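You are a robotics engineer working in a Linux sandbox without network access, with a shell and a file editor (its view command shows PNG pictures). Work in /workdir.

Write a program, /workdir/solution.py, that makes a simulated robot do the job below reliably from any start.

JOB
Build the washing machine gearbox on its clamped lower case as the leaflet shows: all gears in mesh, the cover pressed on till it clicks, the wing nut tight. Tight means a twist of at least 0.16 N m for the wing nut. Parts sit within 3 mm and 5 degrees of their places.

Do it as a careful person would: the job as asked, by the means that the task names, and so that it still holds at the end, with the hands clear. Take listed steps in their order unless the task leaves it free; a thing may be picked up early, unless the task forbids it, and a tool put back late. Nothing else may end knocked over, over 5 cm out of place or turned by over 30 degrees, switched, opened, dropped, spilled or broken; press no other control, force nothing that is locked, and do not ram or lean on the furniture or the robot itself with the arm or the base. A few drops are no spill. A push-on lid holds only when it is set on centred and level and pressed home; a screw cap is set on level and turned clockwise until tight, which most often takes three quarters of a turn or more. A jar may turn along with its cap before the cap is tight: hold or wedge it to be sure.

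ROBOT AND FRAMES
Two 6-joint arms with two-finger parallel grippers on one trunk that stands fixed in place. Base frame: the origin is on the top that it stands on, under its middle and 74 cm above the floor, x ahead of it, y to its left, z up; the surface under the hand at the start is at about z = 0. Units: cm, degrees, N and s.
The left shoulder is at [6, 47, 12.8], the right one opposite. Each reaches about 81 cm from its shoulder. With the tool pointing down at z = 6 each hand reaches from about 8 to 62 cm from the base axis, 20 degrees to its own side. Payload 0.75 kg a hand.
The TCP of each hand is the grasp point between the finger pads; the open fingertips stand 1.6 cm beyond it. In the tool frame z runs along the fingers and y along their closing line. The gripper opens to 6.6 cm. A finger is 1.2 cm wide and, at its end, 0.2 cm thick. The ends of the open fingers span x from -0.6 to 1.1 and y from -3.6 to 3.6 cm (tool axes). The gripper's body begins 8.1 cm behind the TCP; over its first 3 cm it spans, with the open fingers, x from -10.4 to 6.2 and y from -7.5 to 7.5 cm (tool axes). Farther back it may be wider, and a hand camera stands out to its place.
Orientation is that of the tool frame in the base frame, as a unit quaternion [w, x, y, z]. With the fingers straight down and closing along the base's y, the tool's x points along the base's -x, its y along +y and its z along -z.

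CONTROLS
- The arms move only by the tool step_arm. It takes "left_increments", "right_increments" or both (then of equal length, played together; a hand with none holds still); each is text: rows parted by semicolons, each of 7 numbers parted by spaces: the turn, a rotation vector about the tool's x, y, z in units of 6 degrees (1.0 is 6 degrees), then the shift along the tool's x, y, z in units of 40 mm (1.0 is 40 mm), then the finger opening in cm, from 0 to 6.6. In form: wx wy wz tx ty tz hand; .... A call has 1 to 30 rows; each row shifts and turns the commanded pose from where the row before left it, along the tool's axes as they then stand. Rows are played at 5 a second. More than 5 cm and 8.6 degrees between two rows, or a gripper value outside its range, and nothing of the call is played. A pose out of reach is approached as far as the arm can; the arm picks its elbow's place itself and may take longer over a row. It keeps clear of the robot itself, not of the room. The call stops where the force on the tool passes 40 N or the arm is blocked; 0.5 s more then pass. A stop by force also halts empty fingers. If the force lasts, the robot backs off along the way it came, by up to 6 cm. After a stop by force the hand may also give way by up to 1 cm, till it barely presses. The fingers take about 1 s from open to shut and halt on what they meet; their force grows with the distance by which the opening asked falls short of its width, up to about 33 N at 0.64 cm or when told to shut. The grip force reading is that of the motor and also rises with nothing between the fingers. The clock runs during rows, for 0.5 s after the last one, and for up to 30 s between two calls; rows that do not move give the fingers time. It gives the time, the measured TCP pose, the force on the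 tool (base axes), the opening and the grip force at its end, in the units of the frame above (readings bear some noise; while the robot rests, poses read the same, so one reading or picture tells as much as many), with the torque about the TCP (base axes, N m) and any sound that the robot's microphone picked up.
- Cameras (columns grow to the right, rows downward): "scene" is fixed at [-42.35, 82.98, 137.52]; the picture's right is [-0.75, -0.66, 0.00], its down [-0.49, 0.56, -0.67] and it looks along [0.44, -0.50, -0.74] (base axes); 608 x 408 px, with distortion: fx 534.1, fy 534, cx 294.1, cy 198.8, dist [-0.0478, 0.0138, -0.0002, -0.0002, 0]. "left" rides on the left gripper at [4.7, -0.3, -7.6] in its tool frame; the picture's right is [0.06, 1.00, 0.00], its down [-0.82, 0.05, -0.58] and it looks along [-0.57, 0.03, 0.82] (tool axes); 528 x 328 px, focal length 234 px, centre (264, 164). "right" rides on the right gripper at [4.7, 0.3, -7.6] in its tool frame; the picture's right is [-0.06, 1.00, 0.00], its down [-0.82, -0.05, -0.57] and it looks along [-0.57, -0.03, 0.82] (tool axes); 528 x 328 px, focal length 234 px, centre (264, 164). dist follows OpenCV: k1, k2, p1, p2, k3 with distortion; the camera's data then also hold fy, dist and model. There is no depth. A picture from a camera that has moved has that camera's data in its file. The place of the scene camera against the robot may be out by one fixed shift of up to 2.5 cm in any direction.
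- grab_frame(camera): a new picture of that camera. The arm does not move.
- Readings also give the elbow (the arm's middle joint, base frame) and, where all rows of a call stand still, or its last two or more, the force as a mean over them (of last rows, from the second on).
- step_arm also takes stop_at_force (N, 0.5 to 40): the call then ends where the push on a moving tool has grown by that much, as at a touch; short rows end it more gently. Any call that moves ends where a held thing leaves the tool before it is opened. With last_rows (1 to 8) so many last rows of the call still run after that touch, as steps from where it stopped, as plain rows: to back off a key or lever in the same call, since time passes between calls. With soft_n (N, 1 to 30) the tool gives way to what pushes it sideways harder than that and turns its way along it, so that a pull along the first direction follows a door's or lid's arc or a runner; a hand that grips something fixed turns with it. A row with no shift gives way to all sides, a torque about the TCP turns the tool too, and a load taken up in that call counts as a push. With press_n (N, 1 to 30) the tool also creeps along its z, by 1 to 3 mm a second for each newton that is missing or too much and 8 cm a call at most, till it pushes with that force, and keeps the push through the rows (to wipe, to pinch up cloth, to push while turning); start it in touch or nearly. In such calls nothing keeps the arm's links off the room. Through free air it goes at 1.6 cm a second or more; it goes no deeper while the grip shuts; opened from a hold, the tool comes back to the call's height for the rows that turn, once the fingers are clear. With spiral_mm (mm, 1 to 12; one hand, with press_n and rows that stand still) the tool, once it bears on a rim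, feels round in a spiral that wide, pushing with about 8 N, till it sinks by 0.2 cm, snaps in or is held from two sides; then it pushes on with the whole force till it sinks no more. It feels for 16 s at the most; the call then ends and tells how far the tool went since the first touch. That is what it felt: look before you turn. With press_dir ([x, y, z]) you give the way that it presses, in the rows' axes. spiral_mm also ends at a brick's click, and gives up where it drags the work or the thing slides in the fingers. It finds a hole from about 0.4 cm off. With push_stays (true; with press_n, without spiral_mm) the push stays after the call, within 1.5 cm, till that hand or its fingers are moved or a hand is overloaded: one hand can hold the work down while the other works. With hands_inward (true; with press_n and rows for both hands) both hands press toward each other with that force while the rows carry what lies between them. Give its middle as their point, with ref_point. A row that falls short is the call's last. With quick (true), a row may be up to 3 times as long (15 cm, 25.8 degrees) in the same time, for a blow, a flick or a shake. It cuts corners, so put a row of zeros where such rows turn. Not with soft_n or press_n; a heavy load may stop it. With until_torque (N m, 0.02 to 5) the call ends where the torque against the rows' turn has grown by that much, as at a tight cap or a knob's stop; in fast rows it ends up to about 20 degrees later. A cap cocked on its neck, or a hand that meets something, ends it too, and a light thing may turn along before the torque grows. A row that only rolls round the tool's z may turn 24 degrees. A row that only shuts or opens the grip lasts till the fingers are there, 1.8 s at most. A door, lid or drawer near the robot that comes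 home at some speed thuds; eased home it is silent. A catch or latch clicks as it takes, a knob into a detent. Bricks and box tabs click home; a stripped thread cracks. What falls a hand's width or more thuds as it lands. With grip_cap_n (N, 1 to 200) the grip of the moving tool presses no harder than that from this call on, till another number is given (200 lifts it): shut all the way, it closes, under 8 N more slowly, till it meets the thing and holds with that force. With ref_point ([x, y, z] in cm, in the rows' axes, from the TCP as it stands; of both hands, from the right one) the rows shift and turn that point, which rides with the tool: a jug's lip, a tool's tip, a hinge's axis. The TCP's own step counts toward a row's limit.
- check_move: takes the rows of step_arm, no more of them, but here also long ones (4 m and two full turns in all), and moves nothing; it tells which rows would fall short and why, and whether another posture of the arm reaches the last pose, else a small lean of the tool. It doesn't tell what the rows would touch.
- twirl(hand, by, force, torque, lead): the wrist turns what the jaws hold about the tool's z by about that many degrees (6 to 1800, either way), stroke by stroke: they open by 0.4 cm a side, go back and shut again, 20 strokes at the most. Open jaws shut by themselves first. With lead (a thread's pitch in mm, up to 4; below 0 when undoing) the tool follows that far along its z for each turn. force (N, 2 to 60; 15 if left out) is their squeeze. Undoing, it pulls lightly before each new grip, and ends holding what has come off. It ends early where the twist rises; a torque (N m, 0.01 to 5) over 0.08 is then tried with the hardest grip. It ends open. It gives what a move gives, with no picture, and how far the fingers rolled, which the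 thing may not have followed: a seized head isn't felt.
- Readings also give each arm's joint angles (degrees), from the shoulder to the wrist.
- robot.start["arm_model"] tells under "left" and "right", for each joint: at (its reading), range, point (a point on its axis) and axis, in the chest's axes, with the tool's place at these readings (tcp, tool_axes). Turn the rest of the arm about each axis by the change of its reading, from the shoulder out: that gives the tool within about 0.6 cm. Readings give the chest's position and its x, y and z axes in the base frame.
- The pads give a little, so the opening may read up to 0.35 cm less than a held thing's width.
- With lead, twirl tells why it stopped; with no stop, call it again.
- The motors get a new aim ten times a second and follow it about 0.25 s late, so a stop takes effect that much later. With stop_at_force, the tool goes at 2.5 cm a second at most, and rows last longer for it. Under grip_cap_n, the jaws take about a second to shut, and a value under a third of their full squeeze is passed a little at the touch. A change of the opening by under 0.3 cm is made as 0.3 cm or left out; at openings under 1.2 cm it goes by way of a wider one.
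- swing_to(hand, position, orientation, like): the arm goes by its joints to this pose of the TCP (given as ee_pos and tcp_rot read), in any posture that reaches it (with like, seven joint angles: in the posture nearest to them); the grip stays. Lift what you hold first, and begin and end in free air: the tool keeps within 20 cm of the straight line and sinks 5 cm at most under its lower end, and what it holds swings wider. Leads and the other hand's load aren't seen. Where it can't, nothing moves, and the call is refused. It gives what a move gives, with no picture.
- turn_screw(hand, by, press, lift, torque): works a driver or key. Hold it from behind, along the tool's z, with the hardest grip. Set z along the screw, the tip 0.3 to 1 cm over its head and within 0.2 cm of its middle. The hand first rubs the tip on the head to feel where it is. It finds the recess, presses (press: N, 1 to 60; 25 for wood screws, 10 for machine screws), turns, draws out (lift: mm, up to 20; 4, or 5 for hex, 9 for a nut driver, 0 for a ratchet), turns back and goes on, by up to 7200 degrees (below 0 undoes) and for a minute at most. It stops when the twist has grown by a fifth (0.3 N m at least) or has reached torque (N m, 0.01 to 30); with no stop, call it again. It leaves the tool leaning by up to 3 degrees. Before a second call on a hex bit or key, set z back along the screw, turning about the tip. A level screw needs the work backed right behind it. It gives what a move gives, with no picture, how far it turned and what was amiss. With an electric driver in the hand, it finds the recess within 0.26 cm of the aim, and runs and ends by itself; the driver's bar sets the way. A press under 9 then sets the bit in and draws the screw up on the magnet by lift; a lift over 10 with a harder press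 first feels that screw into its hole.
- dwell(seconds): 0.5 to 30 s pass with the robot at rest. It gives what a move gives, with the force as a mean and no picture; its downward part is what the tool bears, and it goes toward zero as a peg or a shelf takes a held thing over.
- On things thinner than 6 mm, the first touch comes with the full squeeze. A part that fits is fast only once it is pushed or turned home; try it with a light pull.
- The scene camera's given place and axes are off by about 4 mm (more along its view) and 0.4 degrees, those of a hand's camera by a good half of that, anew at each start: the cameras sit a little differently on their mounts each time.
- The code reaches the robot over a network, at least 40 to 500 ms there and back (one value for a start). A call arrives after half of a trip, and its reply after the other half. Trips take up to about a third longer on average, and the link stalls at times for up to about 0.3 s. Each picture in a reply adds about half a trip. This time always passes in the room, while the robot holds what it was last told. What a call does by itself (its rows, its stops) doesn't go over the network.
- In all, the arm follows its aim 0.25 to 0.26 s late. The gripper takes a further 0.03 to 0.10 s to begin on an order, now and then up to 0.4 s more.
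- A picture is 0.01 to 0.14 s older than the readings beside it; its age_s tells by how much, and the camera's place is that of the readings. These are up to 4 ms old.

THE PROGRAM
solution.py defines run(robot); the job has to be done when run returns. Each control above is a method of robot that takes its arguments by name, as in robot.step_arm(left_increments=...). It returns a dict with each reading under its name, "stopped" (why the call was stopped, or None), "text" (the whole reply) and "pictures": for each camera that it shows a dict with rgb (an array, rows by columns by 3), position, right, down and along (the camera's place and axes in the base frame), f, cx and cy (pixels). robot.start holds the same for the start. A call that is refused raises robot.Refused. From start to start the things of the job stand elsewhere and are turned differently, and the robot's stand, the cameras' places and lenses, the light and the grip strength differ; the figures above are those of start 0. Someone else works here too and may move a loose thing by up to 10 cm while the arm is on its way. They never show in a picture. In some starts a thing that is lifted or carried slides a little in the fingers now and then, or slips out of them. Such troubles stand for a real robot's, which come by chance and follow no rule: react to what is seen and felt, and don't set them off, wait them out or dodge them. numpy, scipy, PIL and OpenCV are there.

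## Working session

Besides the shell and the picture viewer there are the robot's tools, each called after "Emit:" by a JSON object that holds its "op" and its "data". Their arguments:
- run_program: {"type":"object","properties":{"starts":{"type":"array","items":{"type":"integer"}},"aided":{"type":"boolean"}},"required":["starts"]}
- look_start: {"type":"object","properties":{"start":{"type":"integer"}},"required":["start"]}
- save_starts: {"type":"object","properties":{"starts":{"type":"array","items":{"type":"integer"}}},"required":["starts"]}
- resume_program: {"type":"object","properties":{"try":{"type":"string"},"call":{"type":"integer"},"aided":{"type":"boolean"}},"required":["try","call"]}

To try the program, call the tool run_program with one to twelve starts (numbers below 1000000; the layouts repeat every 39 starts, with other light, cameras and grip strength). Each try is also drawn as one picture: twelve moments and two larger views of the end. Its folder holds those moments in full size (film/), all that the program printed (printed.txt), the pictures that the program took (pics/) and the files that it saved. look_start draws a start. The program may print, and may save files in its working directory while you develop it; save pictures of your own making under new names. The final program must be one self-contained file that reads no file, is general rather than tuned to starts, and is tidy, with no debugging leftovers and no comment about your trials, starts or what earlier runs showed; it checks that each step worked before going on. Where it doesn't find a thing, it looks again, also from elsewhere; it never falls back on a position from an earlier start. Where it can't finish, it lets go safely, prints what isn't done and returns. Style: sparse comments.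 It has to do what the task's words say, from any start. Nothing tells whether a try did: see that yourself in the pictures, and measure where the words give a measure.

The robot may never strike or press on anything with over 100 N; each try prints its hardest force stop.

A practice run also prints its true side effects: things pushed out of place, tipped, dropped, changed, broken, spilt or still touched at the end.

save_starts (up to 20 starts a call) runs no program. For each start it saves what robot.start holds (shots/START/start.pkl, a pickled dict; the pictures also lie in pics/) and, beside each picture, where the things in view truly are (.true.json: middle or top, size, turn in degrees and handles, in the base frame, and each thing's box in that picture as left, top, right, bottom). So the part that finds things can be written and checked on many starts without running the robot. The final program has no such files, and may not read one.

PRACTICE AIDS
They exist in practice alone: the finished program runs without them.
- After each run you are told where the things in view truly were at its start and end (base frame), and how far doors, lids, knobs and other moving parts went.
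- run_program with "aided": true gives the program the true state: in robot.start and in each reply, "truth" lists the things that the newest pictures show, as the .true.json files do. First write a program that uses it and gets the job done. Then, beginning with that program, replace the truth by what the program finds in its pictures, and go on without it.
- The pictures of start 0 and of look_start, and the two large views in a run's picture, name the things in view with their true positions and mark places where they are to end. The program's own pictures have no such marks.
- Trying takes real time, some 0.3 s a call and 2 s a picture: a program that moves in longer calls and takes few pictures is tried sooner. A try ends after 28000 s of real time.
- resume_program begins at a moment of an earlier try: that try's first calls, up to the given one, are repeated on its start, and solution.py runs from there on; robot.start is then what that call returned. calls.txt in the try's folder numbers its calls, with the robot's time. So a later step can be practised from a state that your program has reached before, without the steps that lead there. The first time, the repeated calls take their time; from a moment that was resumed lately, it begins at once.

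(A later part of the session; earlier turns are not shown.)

```bash
cd /workdir && cat dev/explib.py dev/geo.py dev/models.py tmp/g1.py dev/e5.py
```

```text
import pickle, time
import numpy as np
from scipy.spatial.transform import Rotation as Rot

LOG = []

def q2R(q):
    return Rot.from_quat([q[1], q[2], q[3], q[0]]).as_matrix()

def R2q(R):
    x, y, z, w = Rot.from_matrix(R).as_quat()
    return [w, x, y, z]

def Rz(d): return Rot.from_euler('z', d, degrees=True).as_matrix()
def Ry(d): return Rot.from_euler('y', d, degrees=True).as_matrix()
def Rx(d): return Rot.from_euler('x', d, degrees=True).as_matrix()
DOWN = np.diag([-1., 1., -1.])

def down(yaw=0, pitch=0):
    return Rz(yaw) @ Ry(-pitch) @ DOWN

def pose(r, h):
    return np.array(r[h + '_ee_pos'], float), q2R(r[h + '_tcp_rot'])

def rows_between(p0, R0, p1, R1, w, step=3.0, turn=7.0):
    rv = Rot.from_matrix(R0.T @ R1).as_rotvec()
    n = int(max(1, np.ceil(np.linalg.norm(p1 - p0) / step), np.ceil(np.degrees(np.linalg.norm(rv)) / turn)))
    out = []
    R = R0
    for i in range(n):
        d = R.T @ (p1 - p0) / n
        out.append(list(np.degrees(rv) / n / 6) + list(d / 4) + [w])
        R = R @ Rot.from_rotvec(rv / n).as_matrix()
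    return out

def txt(rows):
    return '; '.join(' '.join('%.5f' % v for v in r) for r in rows)

def show(tag, r, h):
    p, R = pose(r, h)
    print(tag, 't', r['t'], 'p', np.round(p, 2), 'rot', np.round(Rot.from_matrix(R @ DOWN.T).as_euler('ZYX', degrees=True), 2), 'F', r[h + '_contact_force'], 'T', r[h+'_wrist_torque'], 'w', r[h + '_width'], r[h+'_grip_force'], 'q', r[h + '_joint angles'], 'stop', r['stopped'], list(r['pictures']) if r.get('pictures') else '')

class Arm:
    def __init__(s, robot, h):
        s.robot, s.h = robot, h
        s.r = robot.start
        s.p, s.R = pose(s.r, h)
        if s.r['t'] == 0: s.R = DOWN.copy()
        s.w = 6.6
    def go(s, p1, R1=None, w=None, step=3.0, turn=7.0, quiet=False, extra=0, **k):
        p1 = np.array(p1, float)
        R1 = s.R if R1 is None else R1
        s.w = s.w if w is None else w
        rows = rows_between(s.p, s.R, p1, R1, s.w, step, turn) + [[0]*6+[s.w]]*extra
        for i in range(0, len(rows), 30):
            s.r = s.robot.step_arm(**{s.h + '_increments': txt(rows[i:i+30])}, **k)
            if s.r['stopped']: break
        s.p, s.R = p1, R1
        if s.r['stopped']: s.p, s.R = pose(s.r, s.h)
        if not quiet: show('go %s' % np.round(p1, 2), s.r, s.h)
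        return s.r
    def snap(s, tag='', cam=None):
        g = s.robot.grab_frame(camera=cam or s.h)
        LOG.append(dict(tag=tag, h=s.h, pic=g['pictures'][cam or s.h], truth=g.get('truth'), read={k: v for k, v in s.r.items() if k not in ('pictures', 'truth')}, cmd=(s.p.copy(), s.R.copy())))
        return g

def dump():
    pickle.dump(LOG, open('log.pkl', 'wb'))

SIDE = {'left': -1, 'right': 1}
def fk(h, q):
    s = SIDE[h]
    R = Rz(s * q[0]) @ Ry(q[1])
    p = np.array([6, -47 * s, 12.8]) + R @ [5.955, 0, 30]
    R = R @ Ry(q[2])
    p = p + 30 * R[:, 2]
    R = R @ Rz(s * q[3]) @ Ry(q[4]) @ Rz(s * q[5])
    return p + 19.97 * R[:, 2], R

def ik(h, p, R):
    s = SIDE[h]
    w = p - 19.97 * R[:, 2] - [6, -47 * s, 12.8]
    a = np.degrees(np.arctan2(w[1], w[0]))
    r, d, l1 = np.hypot(w[0], w[1]), np.linalg.norm(w), np.hypot(5.955, 30)
    off = np.degrees(np.arctan2(5.955, 30))
    up = np.degrees(np.arctan2(r, w[2]) - np.arccos((l1**2 + d*d - 900) / (2 * l1 * d)))
    el = np.degrees(np.arccos((d*d - l1**2 - 900) / (60 * l1)))
    M = (Rz(a) @ Ry(up + el)).T @ R
    e = Rot.from_matrix(M).as_euler('ZYZ', degrees=True)
    return np.array([s * a, up - off, el + off, s * e[0], e[1], s * e[2]])

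def sync(A, p, R):
    A.r = A.robot.swing_to(hand=A.h, position=list(map(float, p)), orientation=list(map(float, R2q(R))))
    A.p, A.R = np.array(p, float), R
    show('swing', A.r, A.h)

def rec(A, tag):
    LOG.append(dict(tag=tag, h=A.h, read={k: v for k, v in A.r.items() if k not in ('pictures', 'truth')}, cmd=(A.p.copy(), A.R.copy())))

class Arm2:
    def __init__(s, robot, h):
        s.robot, s.h = robot, h
        s.r = robot.start
        s.sh = np.array([6, -47. * SIDE[h], 0])
        s.w = 6.6
        p, R = pose(s.r, h)
        s.r = robot.swing_to(hand=h, position=list(map(float, p)), orientation=list(map(float, R2q(R))))
        s.p, s.R = p, R
        s.goal = p, R
    def coords(s, p, R):
        d = p - s.sh
        az = np.degrees(np.arctan2(d[1], d[0]))
        e = Rot.from_matrix(Rz(-az) @ R @ DOWN.T).as_euler('YXZ', degrees=True)
        return np.r_[az, np.hypot(d[0], d[1]), d[2], e]
    def uncoords(s, c):
        return s.sh + Rz(c[0]) @ [c[1], 0, c[2]], Rz(c[0]) @ Rot.from_euler('YXZ', c[3:], degrees=True).as_matrix() @ DOWN
    def az(s, p):
        return np.degrees(np.arctan2(p[1] - s.sh[1], p[0] - s.sh[0]))
    def play(s, poses, w=None, tag='', **k):
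        s.w = s.w if w is None else w
        rows = []
        p, R = s.p, s.R
        for p1, R1 in poses:
            rows += rows_between(p, R, p1, R1, s.w, 4.8, 8.3)
            p, R = p1, R1
        prev = poses[-2] if len(poses) > 1 else (s.p, s.R)
        q0 = s.r[s.h + '_joint angles']
        for i in range(0, len(rows), 30):
            s.r = s.robot.step_arm(**{s.h + '_increments': txt(rows[i:i+30])}, **k)
            if s.r['stopped'] or 'out of reach' in s.r['text']: break
        s.p, s.R = p, R
        LOG.append(dict(tag='mv' + tag, h=s.h, read={k: v for k, v in s.r.items() if k not in ('pictures', 'truth')}, cmd=(p, R), path=poses, q0=q0))
        if s.r['stopped']:
            print('STOP', s.r['stopped'])
            s.goal = s.p, s.R = pose(s.r, s.h)
        elif 'out of reach' in s.r['text']:
            print('SHORT', [l for l in s.r['text'].split('\n') if 'reach' in l])
            s.goal = s.p, s.R = pose(s.r, s.h)
            s.r = s.robot.swing_to(hand=s.h, position=list(map(float, s.p)), orientation=list(map(float, R2q(s.R))))
    def go(s, p1, R1=None, w=None, step=4.0, extra=1, comp=True, **k):
        p1 = np.array(p1, float)
        R1 = s.goal[1] if R1 is None else R1
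        with np.errstate(invalid='ignore'):
            w_ = p1 - 19.97 * R1[:, 2] - s.sh - [0, 0, 12.8]
            if np.linalg.norm(w_) > 60.2:
                print('unreachable', p1); return False
        a, b = s.coords(*s.goal), s.coords(p1, R1)
        n = int(np.ceil(max(1e-6, np.linalg.norm(p1 - s.goal[0]) / step, np.linalg.norm([b[0] + b[5] - a[0] - a[5], b[3] - a[3], b[4] - a[4]]) / 8)))
        poses = []
        for i in range(1, n + 1):
            c = a + (b - a) * i / n
            q = ik(s.h, *s.uncoords(c))
            if q[4] < 12: print('singular', p1); return False
            if comp: q = q - [0, 1.45 * c[1] / 50, 0.4, 0, 0, 0]
            poses.append(fk(s.h, q))
        s.goal = p1, R1
        s.play(poses + poses[-1:] * extra, w, **k)
        return True
    snap = Arm.snap
"""Offline: fit the parts' dimensions to several pictures."""
import sys, pickle
sys.path.insert(0,'/workdir/dev')
from plot import plot, grid
exec(open('/workdir/src/a_geom.py').read()); exec(open('/workdir/src/b_shape.py').read())
np.set_printoptions(precision=3,suppress=True,linewidth=200)
MOUNT={h:frame([4.7,0.285*s,-7.6],np.array([[-0.0599*s,0.9982,0],[-0.8166,-0.049*s,-0.5752],[-0.5742,-0.0345*s,0.818]]).T) for h,s in(('left',-1),('right',1))}
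class NS(dict):
    __getattr__=dict.__getitem__
class Fixed(Shape):
    """keeps sample counts and hull topology from a first build"""
    memo=None
    def __init__(s,step,memo):
        Shape.__init__(s,step); s.memo=memo; s.k=0
    def recall(s,f):
        if s.k==len(s.memo): s.memo.append(f())
        s.k+=1; return s.memo[s.k-1]
    def count(s,l): return s.recall(lambda:Shape.count(s,l))
    def block(s,corners,crease=None):
        V=np.array(corners,float)
        def top():
            hull=ConvexHull(V);E=hull.equations;out=[]
            if crease is not None:
              for i,others in enumerate(hull.neighbors):
                for j in others[others>i]:
                    cos=E[i,:3]@E[j,:3]; a,b=np.intersect1d(hull.simplices[i],hull.simplices[j])
                    if cos>0.9995 or norm(V[a]-V[b])<0.5*s.step: continue
                    out.append((a,b,() if cos<np.cos(np.radians(crease)) else (E[i,:3],E[j,:3])))
            return np.unique(E.round(5),axis=0),out
        E,out=s.recall(top); s.blocks.append(E)
        for a,b,n in out: s.line(V[a],V[b],*n)
def fingers(w):
    s=Shape()
    for k in (1,-1):
        m=lambda V:(np.array(V)+[0,w/2,0])*[1,k,1]
        s.block(m([[.55,.04,1.7],[-.37,.04,1.7],[.55,.2,1.7],[-.37,.2,1.7],[1.76,.56,-3.9],[1.7,2.6,-3.9],[-3.1,.72,-7],[-3.1,2.8,-7],[1.3,.8,-7],[1.3,2.9,-7]]))
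        s.block(m([[x,y+.09*(-4.5-z),z] for x,z in((1.76,-3.9),(2.35,-4.45),(2.5,-4.8),(2.4,-5.3),(2.05,-5.75),(1.6,-5.9)) for y in(.66,2.45)]))
    return s.done()
class V:
    def __init__(s,e):
        p=e['pic']; s.rgb=p['rgb']; s.f=p['f']; s.c=np.array([p['cx'],p['cy']])-.5
        s.T=frame(p['position'],Rotation.from_matrix(np.c_[p['right'],p['down'],p['along']]).as_matrix())
        s.h=e.get('cam',e['h']); s.w=e['read'][s.h+'_width']; s.e=e
        im=cv2.GaussianBlur(s.rgb.astype(np.float32),(0,0),0.6)
        s.g=[cv2.Scharr(im,-1,*d)/32 for d in((1,0),(0,1))]
        s.fing=fingers(s.w)
    def px(s,P): return s.c+s.f*P[...,:2]/P[...,2:]
    def peaks(s,uv,n,R):
        o=np.arange(-R,R+.01,.5); Q=(uv[:,None]+o[None,:,None]*n[:,None]).astype(np.float32)
        gx,gy=[cv2.remap(g,Q[...,0],Q[...,1],cv2.INTER_CUBIC) for g in s.g]
        gn=gx*n[:,0,None,None]+gy*n[:,1,None,None]; gt=-gx*n[:,1,None,None]+gy*n[:,0,None,None]
        a=norm(gn,axis=2); t=norm(gt,axis=2)
        l,m,r=a[:,:-2],a[:,1:-1],a[:,2:]
        pk=(m>l)&(m>=r)
        off=o[1:-1]+.25*(l-r)/np.minimum(l-2*m+r,-1e-6)*pk
        return off,pk*m**2/(m**2+6**2)*np.exp(-(t[:,1:-1]/(m+1e-6)/.5)**2)
def sample(v,sh,Tc):
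    eye=inv(Tc)[:3,3]; P,T,on=sh.edges(eye)
    Pc=apply(Tc,P); uv=v.px(Pc); d=v.px(Pc+.01*T@Tc[:3,:3].T)-uv
    on&=(Pc[:,2]>2)&(uv>3).all(1)&(uv<[524,324]).all(1)&(norm(d,axis=1)*Pc[:,2]/v.f>.0025)
    if v.fing: on[on]=~v.fing.hides(MOUNT[v.h][:3,3],apply(MOUNT[v.h],Pc[on]),.2)
    i=np.where(on)[0]; t=unit(d[i]); return i,uv[i],np.c_[-t[:,1],t[:,0]]
def points(sh,eye):
    P=sh.rows[:,:3]
    if len(sh.sides):
        C,r=sh.sides[:,:3],sh.sides[:,3:]; v=(eye-C)*[1,1,0]; cos=np.minimum(r/(norm(v,axis=1,keepdims=True)+1e-9),1)
        o,a=r*cos*unit(v),r*np.sqrt(1-cos**2)*np.cross(UP,unit(v)); P=np.vstack([P,C+o+a,C+o-a])
    return P
def search(v,sh,Tw,yaws,R=24,dzs=(-.6,0,.6)):
    best=(-1,)
    mag=norm(v.g[0],axis=2)**2+norm(v.g[1],axis=2)**2
    M=np.stack([cv2.GaussianBlur(((norm(v.g[0]*np.cos(a)+v.g[1]*np.sin(a),axis=2)**2/(mag+1e-3))**4*mag/(mag+40)).astype(np.float32),(0,0),1.) for a in np.arange(12)*np.pi/12])
    M=np.pad(M,((0,0),(R+2,R+2),(R+2,R+2)))
    for y in yaws:
      for dz in dzs:
        Tc=inv(v.T)@Tw@upright([0,0,dz],y); i,uv,n=sample(v,sh,Tc)
        b=np.round(np.arctan2(n[:,1],n[:,0])/np.pi*12).astype(int)%12; u=np.round(uv).astype(int)+2
        S=sum(M[k,y_:y_+2*R+1,x_:x_+2*R+1] for k,(x_,y_) in zip(b,u))/len(b)
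        j=np.unravel_index(S.argmax(),S.shape)
        if S.max()>best[0]:
            a=unit(Tc[:3,3]); b_=unit(Tc[:3,3]+np.array([j[1]-R,j[0]-R,0])*Tc[2,3]/v.f)
            best=(S.max(),frame(R=rot(np.degrees(np.cross(a,b_))))@Tc)
    return best[1]
def bundle(build,par,free,views,Ts,step=.2,sigs=(3,2,1.5,1,.7,.7,.5),prior=None):
    par=NS(par); Ts=list(Ts); T0=list(Ts); p0=NS(par)
    for sg in sigs:
      for rep in range(2):
        memo=[]; mk=lambda p:build(Fixed(step,memo),p).done()
        sh=mk(par); shs=[mk(NS(par,**{k:par[k]+1e-3})) for k in free]
        n=len(free); N=n+6*len(views); H=np.zeros((N,N)); g=np.zeros(N); out=[]
        for vi,(v,Tc) in enumerate(zip(views,Ts)):
            i,uv,nn=sample(v,sh,Tc); eye=inv(Tc)[:3,3]; P=points(sh,eye)[i]
            off,st=v.peaks(uv,nn,max(2,3*sg)); k=st*np.exp(-off**2/2/sg**2); d=(k*off).sum(1)/(k.sum(1)+1e-9); w=k.sum(1)/(k.sum(1)+.3)
            J=[((v.px(apply(Tc,points(s2,eye)[i]))-uv)*nn).sum(1)/1e-3 for s2 in shs]+[((v.px(apply(nudge(Tc,1e-3*e),P))-uv)*nn).sum(1)/1e-3 for e in np.eye(6)]
            J=np.array(J).T; ix=np.r_[:n,n+6*vi:n+6*vi+6]
            H[np.ix_(ix,ix)]+=J.T@(J*w[:,None])/sg**2; g[ix]+=J.T@(w*d)/sg**2; out.append((uv,nn,d,w))
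            L=1/np.array(prior or [3,3,10,1,1,1.])**2; ix=ix[n:]; H[ix,ix]+=L; g[ix]+=L*gap(Tc,T0[vi])
        H[range(n),range(n)]+=1/.2**2; g[:n]+=np.array([p0[k]-par[k] for k in free])/.2**2
        x=np.linalg.solve(H,g)
        for k,dx in zip(free,x): par[k]+=dx
        Ts=[nudge(T,x[n+6*i:n+6*i+6]) for i,T in enumerate(Ts)]
    sd=np.sqrt(np.diag(inv(H)))
    if free: print(', '.join(f'{k}={par[k]:.3f}({s:.3f})' for k,s in zip(free,sd)))
    print('inl',np.array([o[3].mean() for o in out]),'rms',np.array([np.sqrt((o[3]*o[2]**2).sum()/o[3].sum()) for o in out]))
    return par,Ts,out
def draw(v,o,size=620):
    uv,nn,d,w=o; lo=np.maximum(uv.min(0)-8,0).astype(int); hi=np.minimum(uv.max(0)+9,[528,328]).astype(int); sc=size/max(hi-lo)
    im=(255*(v.rgb[lo[1]:hi[1],lo[0]:hi[0],::-1]/255.)**.75).astype(np.uint8); im=cv2.resize(im,None,fx=sc,fy=sc,interpolation=cv2.INTER_CUBIC)
    for p,ww in zip(uv,w): cv2.circle(im,tuple(np.round((p-lo+.5)*sc-.5).astype(int).tolist()),1,(255,0,0) if ww>.45 else (0,0,255),-1)
    return im[::-1,::-1].copy()
def load(*runs): return [e for r in runs for e in pickle.load(open(f'/workdir/runs/{r}/log.pkl','rb')) if 'pic' in e]
from geo import *
def case(s,p):
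    s.block([[a*(p.px-.3),b*(p.py-.3),z] for a in(1,-1) for b in(1,-1) for z in(p.p0,p.pz)])
    for k,(a,b) in enumerate(((p.px,p.py),(p.py,p.px))*2):
        R=rz(90*k)
        for e in range(-75,90,30):
            n=lambda e:R@ry(-e)[:,0]; c=[R@[a-p.rho,y,p.pz-p.rho if e>0 else p.p0+p.rho]+p.rho*n(e) for y in(.5-b,b-.5)]
            s.line(*c,n(e-15),n(e+15))
    for a in(1,-1):
        for b in(1,-1): s.circle(p.sr,p.sz,a*p.sx,b*p.sy)
        s.tube(p.dr,p.top,p.dz,x=0,y=a*p.dy,show='side foot top')
        s.block([[b*p.lx,a*y,z] for b in(1,-1) for y in(5.2,p.ly) for z in(p.pz,p.top)])
        s.line([-.5,a*p.ly,p.top],[.5,a*p.ly,p.top])
        for b in(1,-1): s.line([b*p.lx,a*5.6,p.top],[b*p.lx,a*6.8,p.top])
    s.tube(p.R,p.z0,p.top,p.r,show='top foot bore side'); s.tube(p.R,p.z0,p.floor,show=''); s.circle(p.r,p.floor)
    s.square(p.q,p.qz); s.square(p.q,p.q0); s.block([[a*p.q,b*p.q,z] for a in(1,-1) for b in(1,-1) for z in(p.floor,p.qz)]); s.tube(p.cr,p.qz,p.cz)
    return s
CASE=dict(px=6.5,py=8.5,pz=.8,p0=0,rho=.25,sr=.42,sz=.95,sx=5.7,sy=7.7,dr=.29,top=2.8,dz=5.4,dy=6.3,lx=.9,ly=7.2,R=5.52,z0=1.4,r=4.4,floor=2.05,q=.8,qz=2.67,q0=2.05,cr=.29,cz=4.0)
def carrier(s,p):
    s.tube(p.R,0,p.h,1.2,show='top foot side'); s.square(p.q,p.h); s.square(p.q,p.q0)
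    for k in range(4):
        s.block([rz(90*k)@[x,y,z] for x in(p.q,1.3) for y in(-1.3,1.3) for z in(0,p.h)])
        x,y,_=p.d*heading(90*k); s.tube(p.r,p.h,p.z,x=x,y=y,show='foot side top')
    return s
CARRIER=dict(R=4.2,h=.9,q=.8,q0=0.,d=2.9,r=.35,z=3.0)
def teeth(s,p):
    for k in range(12):
        s.block([rz(30*k)@v for v in [[r,0,z] for r in(1.0,p.R) for z in(0,p.h)]+[[r,a*w,z] for r,w in((1.0,p.w0),(p.R,p.w1)) for a in(1,-1) for z in(p.c,p.h-p.c)]],crease=100)
def planet(s,p):
    teeth(s,p); s.tube(p.root,0,p.h,show='top'); s.tube(p.hub,p.h,p.z,p.bore,show='top side bore'); return s
PLANET=dict(R=1.68,h=1.6,w0=.17,w1=.06,c=.3,root=1.15,hub=.85,z=2.4,bore=.38)
def sun(s,p):
    teeth(s,p); s.tube(p.root,0,p.h,show='top'); s.tube(p.r1,p.h,p.z1); s.tube(p.r2,p.z1,p.z2,show='side foot'); s.tube(p.r2,p.z2,p.z3,show='side foot'); s.tube(p.r4,p.z3,p.z4,show='top'); return s
SUN=dict(R=1.68,h=1.6,w0=.17,w1=.06,c=.3,root=1.15,r1=.55,z1=4.6,r2=.37,z2=6.8,z3=7.8,r4=.3,z4=8.0)
def ring(s,p):
    s.tube(p.R,0,p.h,p.r)
    for a in(1,-1): s.tube(p.er,0,p.eh,p.eb,x=a*p.d)
    for k in range(36):
        s.block([rz(10*k+10*p.ph)@v for v in [[r,0,0] for r in(p.r+.05,p.t)]+[[r,a*w,z] for r,w in((p.r+.05,p.w0),(p.t,p.w1)) for a in(1,-1) for z in(p.c,p.h-p.c)]+[[r,0,p.h] for r in(p.r+.05,p.t)]],crease=100)
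    return s
RING=dict(R=5.4,h=1.6,r=4.7,er=.9,eh=1.6,eb=.35,d=6.3,t=4.1,w0=.2,w1=.08,c=.3,ph=0.)
def cover(s,p):
    s.tube(p.R,0,p.h); s.tube(p.hub,p.h1,p.z,p.bore)
    for a in(1,-1): s.tube(p.er,p.e0,p.eh,p.eb,x=a*p.d)
    return s
COVER=dict(R=5.5,h=1.5,h1=1.5,hub=1.2,z=2.7,bore=.58,er=.9,e0=0,eh=.7,eb=.4,d=6.3)
def pulley(s,p):
    s.tube(p.R,0,p.h,p.r); s.tube(p.R,0,p.web,show=''); s.circle(p.r,p.web); s.tube(p.hub,p.web,p.z,p.bore); return s
PULLEY=dict(R=4.3,h=1.0,r=3.3,web=.5,hub=1.4,z=2.2,bore=.4)
def nut(s,p):
    s.tube(p.R,0,p.h,p.bore)
    for a in(1,-1): s.block([[a*x,b*p.t,z] for x,z in((.7,p.z0),(p.x1,p.z1),(p.x2,p.z2),(p.x2,p.z3),(p.x4,p.z3),(.7,p.z5)) for b in(1,-1)],crease=70)
    return s
NUT=dict(R=.82,h=1.2,bore=.42,t=.15,z0=.2,x1=1.2,z1=.5,x2=2.1,z2=1.5,z3=2.2,x4=1.5,z5=1.2)
ALL={'case':(case,CASE,'dy'),'planet carrier':(carrier,CARRIER,'R'),'planet gear':(planet,PLANET,'z'),'sun gear shaft':(sun,SUN,'z4'),'ring gear':(ring,RING,'d'),'gearbox cover':(cover,COVER,'d'),'belt pulley':(pulley,PULLEY,'R'),'wing nut':(nut,NUT,'x2')}
import sys; sys.path.insert(0,'dev')
from models import *
name=sys.argv[1]; build,par,fix=ALL[name]
par.update(eval('dict(%s)'%(sys.argv[3] if len(sys.argv)>3 else '')))
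L=[e for e in load('007_start1','005_start1') if e['tag']==name]
if name=='case': L=[L[i] for i in (0,1,2,3,4,7,9,12,13,23,24,29)]
L=L[:12]
vs=[V(e) for e in L]; Ts=[]
for v in vs:
    if name=='case': Tw=upright([39.2,-6.2,0],1); ys=[-1,0,1]
    else:
        t=[t for t in v.e['truth'] if t['name']==name][0]; Tw=upright([*t['centre'][:2],0],t['yaw']); ys=[-3,0,3] if name not in('planet gear','sun gear shaft') else range(-15,15,3)
    Ts.append(search(v,build(Shape(.2),NS(par)).done(),Tw,ys))
st=.12 if name in('wing nut','planet gear','sun gear shaft') else .2
par,Ts,out=bundle(build,par,[],vs,Ts,st,sigs=(4,3,2,2))
if sys.argv[2]=='1': par,Ts,out=bundle(build,par,[k for k in par if k not in(fix,'top')],vs,Ts,st)
for v,T in zip(vs,Ts):
    W=v.T@T; print(v.h,W[:3,3],np.degrees(W[:2,2]),round(yaw_of(W),1))
grid([draw(v,o,470) for v,o in zip(vs,out)],4)
def run(robot):
    print('wall', time.time())
    L, R = Arm2(robot, 'left'), Arm2(robot, 'right')
    rng = np.random.default_rng(1)
    T = {t['name']: np.array(t['centre']) for t in robot.start['truth']}
    T['planet gear'] = np.array([t['centre'] for t in robot.start['truth'] if t['name'] == 'planet gear'][0])
    T['case'] = np.array([40.9, -5.5, 2])
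    for A, y in ((L, 35), (R, -35)):
        A.go([32, y, 22], down(A.az([32, y]), -15))
        for w in (6.6, 4.5, 2.0, 0.8, 0, 6.6):
            A.go(A.goal[0], w=w, extra=4); A.snap('finger')
    def tour(A, name, dist, views):
        c = T[name]
        az = A.az(c)
        A.go([A.goal[0][0], A.goal[0][1], 13])
        A.go([c[0], c[1], 14], down(az))
        for yaw, pitch, dd in views:
            Rr = Rz(az) @ Ry(-pitch) @ down(yaw)
            if A.go(c - (dist + dd) * Rr[:, 2] + [0, 0, 1.0], Rr, extra=2):
                A.snap(name)
    V = [(0, 0, 0), (70, 0, 0), (140, 0, 0), (-70, 0, 0), (0, 25, 0), (0, 45, 1), (0, 55, 1)]
    tour(R, 'case', 6, V + [(0, 0, 6), (-45, 0, 3), (-45, 10, 10), (45, 10, 10), (135, 10, 10), (-135, 10, 10), (-135, 0, 0), (-45, 0, 0), (45, 0, 0), (45, 20, 14)])
    tour(R, 'gearbox cover', 4, V)
    tour(R, 'wing nut', 2.5, V[:4] + [(0, 25, 0), (0, 35, 0)])
    tour(R, 'planet gear', 2.5, V[:4] + [(0, 25, 0), (0, 35, 0)])
    R.go([30, -30, 14], down())
    R.go([32, -35, 22], down())
    tour(L, 'planet carrier', 4, V)
    tour(L, 'sun gear shaft', 6, V + [(0, 45, -3), (0, 55, -3)])
    tour(L, 'ring gear', 4, V)
    L.go([40, 35, 12], down())
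    for p in ([30, 15, 25], [33, 8, 18], [38, 10, 16], [25, 5, 22]):
        L.go(p, down(L.az(p), 10), extra=2); L.snap('case')
    L.go([32, 35, 22], down())
    dump()
    print('wall', time.time())
```

```bash
cd /workdir && time python3 tmp/g1.py "ring gear" 1
```

```text
inl [0.583 0.59  0.592 0.588 0.573 0.575 0.587 0.615 0.238 0.225 0.184] rms [0.93  0.944 1.088 0.894 1.057 1.067 0.786 0.922 1.416 1.606 1.487]
R=5.486(0.003), h=1.597(0.006), r=4.774(0.003), er=0.896(0.002), eh=1.598(0.007), eb=0.418(0.003), t=4.298(0.003), w0=0.273(0.003), w1=0.097(0.002), c=0.380(0.011), ph=0.001(0.002)
inl [0.571 0.577 0.555 0.569 0.566 0.57  0.608 0.616 0.089 0.096 0.071] rms [0.266 0.25  0.284 0.248 0.261 0.307 0.269 0.278 0.496 0.487 0.509]
left [53.868 32.016  0.142] [-2.636  0.334] -104.7
left [53.805 31.794  0.124] [-2.345  0.449] -104.7
left [53.943 31.639  0.141] [-2.702  0.687] -104.8
left [54.098 32.023  0.144] [-2.644  0.489] -104.8
left [53.668 32.016  0.555] [-2.273  1.623] -105.0
left [53.649 32.022  0.054] [-2.639  0.462] -104.8
left [54.38  31.816 -0.232] [-3.025 -0.561] -105.9
left [54.598 31.558  0.275] [-1.824  0.287] -99.5
left [54.924 30.364  0.738] [-7.946  6.214] 159.3
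left [53.047 32.197  1.8  ] [-4.646  4.83 ] -133.5
left [49.767 32.653 -0.259] [-1.644  5.332] -131.8
real	0m22.736s
user	0m32.954s
sys	0m0.499s
```

View /workdir/tmp/a.png

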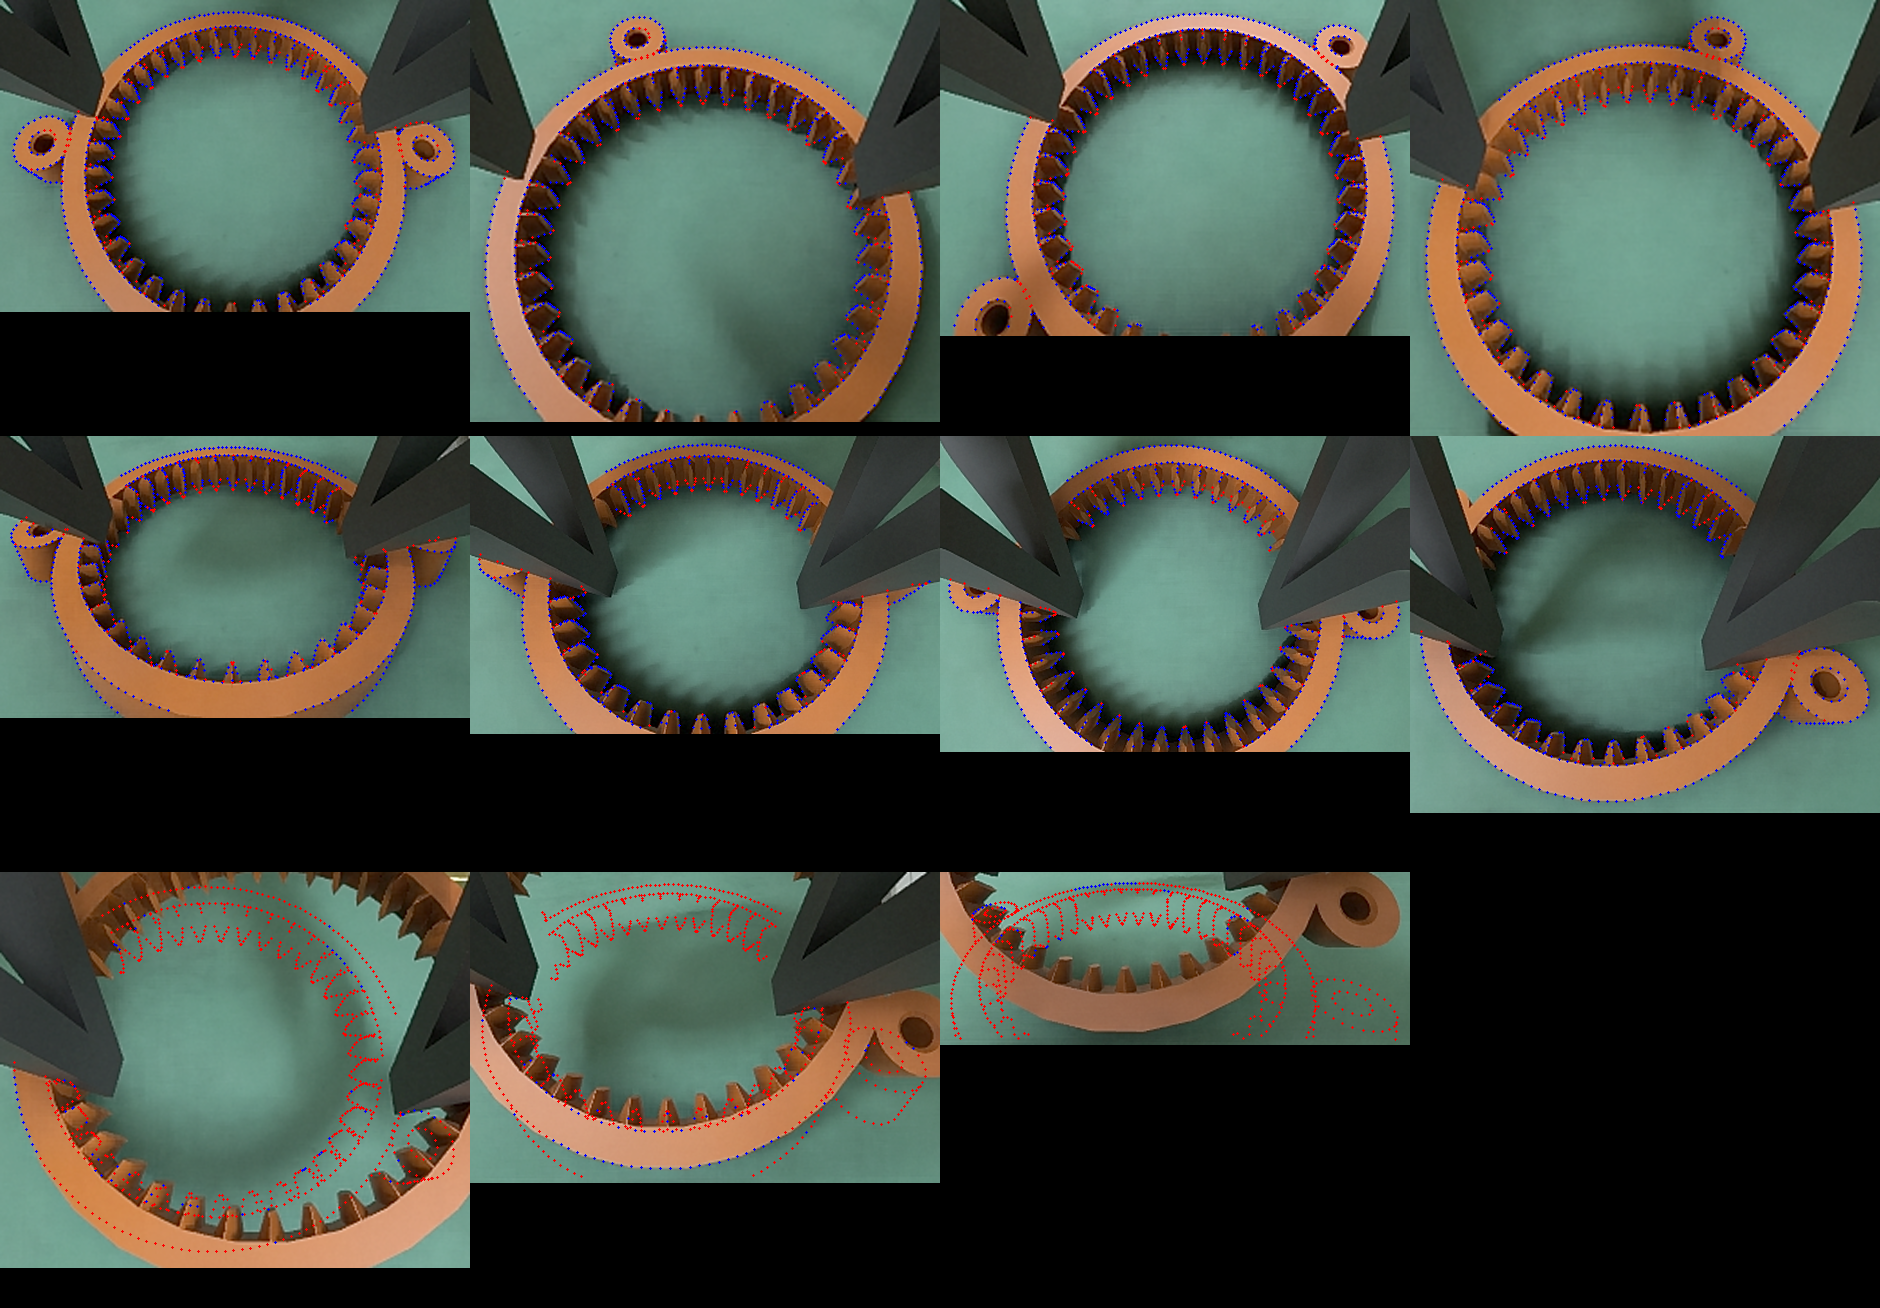

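View /workdir/start0/pics/000_scene.png

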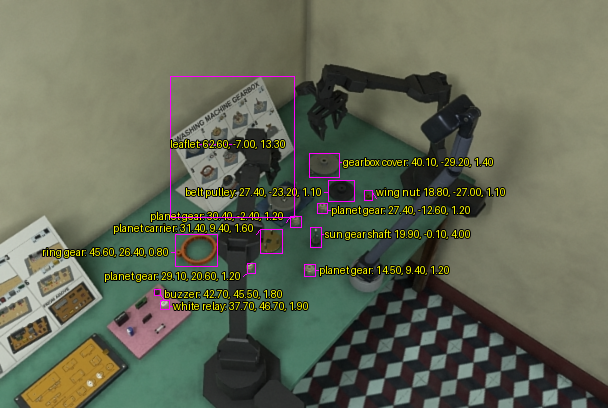

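```bash
cd /workdir && time python3 tmp/g1.py "gearbox cover" 1 && cp tmp/a.png tmp/b.png && python3 tmp/g1.py "sun gear shaft" 1
```

```text
inl [0.686 0.68  0.699 0.683 0.63  0.646 0.683 0.642 0.644 0.635 0.605] rms [0.91  0.848 0.855 0.998 0.923 0.955 0.895 1.045 0.975 1.049 0.993]
R=5.485(0.003), h=1.292(0.006), h1=1.294(0.008), hub=1.397(0.002), z=2.687(0.007), bore=0.619(0.002), er=0.900(0.002), e0=-0.007(0.014), eh=0.691(0.009), eb=0.417(0.003)
inl [0.665 0.661 0.659 0.682 0.59  0.639 0.677 0.658 0.67  0.586 0.571] rms [0.17  0.197 0.19  0.186 0.222 0.207 0.188 0.205 0.217 0.233 0.239]
right [ 47.508 -23.413  -0.124] [0.135 1.147] -94.7
right [ 47.211 -23.284  -0.144] [0.099 1.145] -94.7
right [ 47.003 -23.548  -0.139] [0.023 1.207] -94.7
right [ 47.527 -23.714  -0.154] [0.146 1.085] -94.7
right [ 47.501 -23.216  -0.141] [-0.008  1.376] -99.2
right [ 47.494 -23.262  -0.142] [0.037 1.159] -94.5
right [ 47.476 -23.329  -0.158] [0.232 0.935] -94.7
right [ 47.192 -23.129  -0.178] [0.126 1.165] -94.5
right [ 47.517 -23.535  -0.178] [0.08  1.081] -94.5
right [ 47.612 -23.048  -0.079] [-0.057  1.138] -92.7
right [ 47.607 -22.829  -0.019] [-0.217  0.827] -92.5
inl [0.574 0.598 0.624 0.601 0.6   0.572 0.448 0.599 0.611 0.615 0.674] rms [0.957 0.88  0.817 0.857 0.642 0.77  1.016 0.772 0.791 0.684 0.794]
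R=1.712(0.003), h=1.621(0.006), w0=0.259(0.009), w1=0.067(0.003), c=0.560(0.037), root=1.199(0.003), r1=0.598(0.002), z1=4.548(0.007), r2=0.392(0.002), z2=6.801(0.007), z3=7.800(0.200), r4=0.325(0.003)
inl [0.381 0.417 0.483 0.435 0.471 0.42  0.252 0.429 0.464 0.507 0.481] rms [0.362 0.388 0.334 0.351 0.254 0.328 0.394 0.405 0.345 0.294 0.359]
left [34.643 10.668  0.068] [-1.765  1.899] 61.0
left [34.428 10.545  0.281] [-1.923  1.924] 60.1
left [34.518 10.282  0.205] [-1.875  2.509] 60.8
left [34.826 10.589  0.357] [-1.967  2.569] 60.2
left [34.389 10.839  0.737] [-1.222  2.958] 60.4
left [34.366 10.908  0.218] [-2.013  2.193] 60.5
left [34.178 10.832 -0.174] [2.639 4.232] 58.9
left [34.097 10.845  0.311] [-0.899  2.306] 60.1
left [34.526 10.877  0.212] [-2.234  2.002] 60.0
left [34.333 11.151  0.702] [-1.302  2.627] 60.3
left [34.004 11.154  1.149] [-0.718  4.128] 59.4
real	0m3.621s
user	0m3.524s
sys	0m0.296s
```

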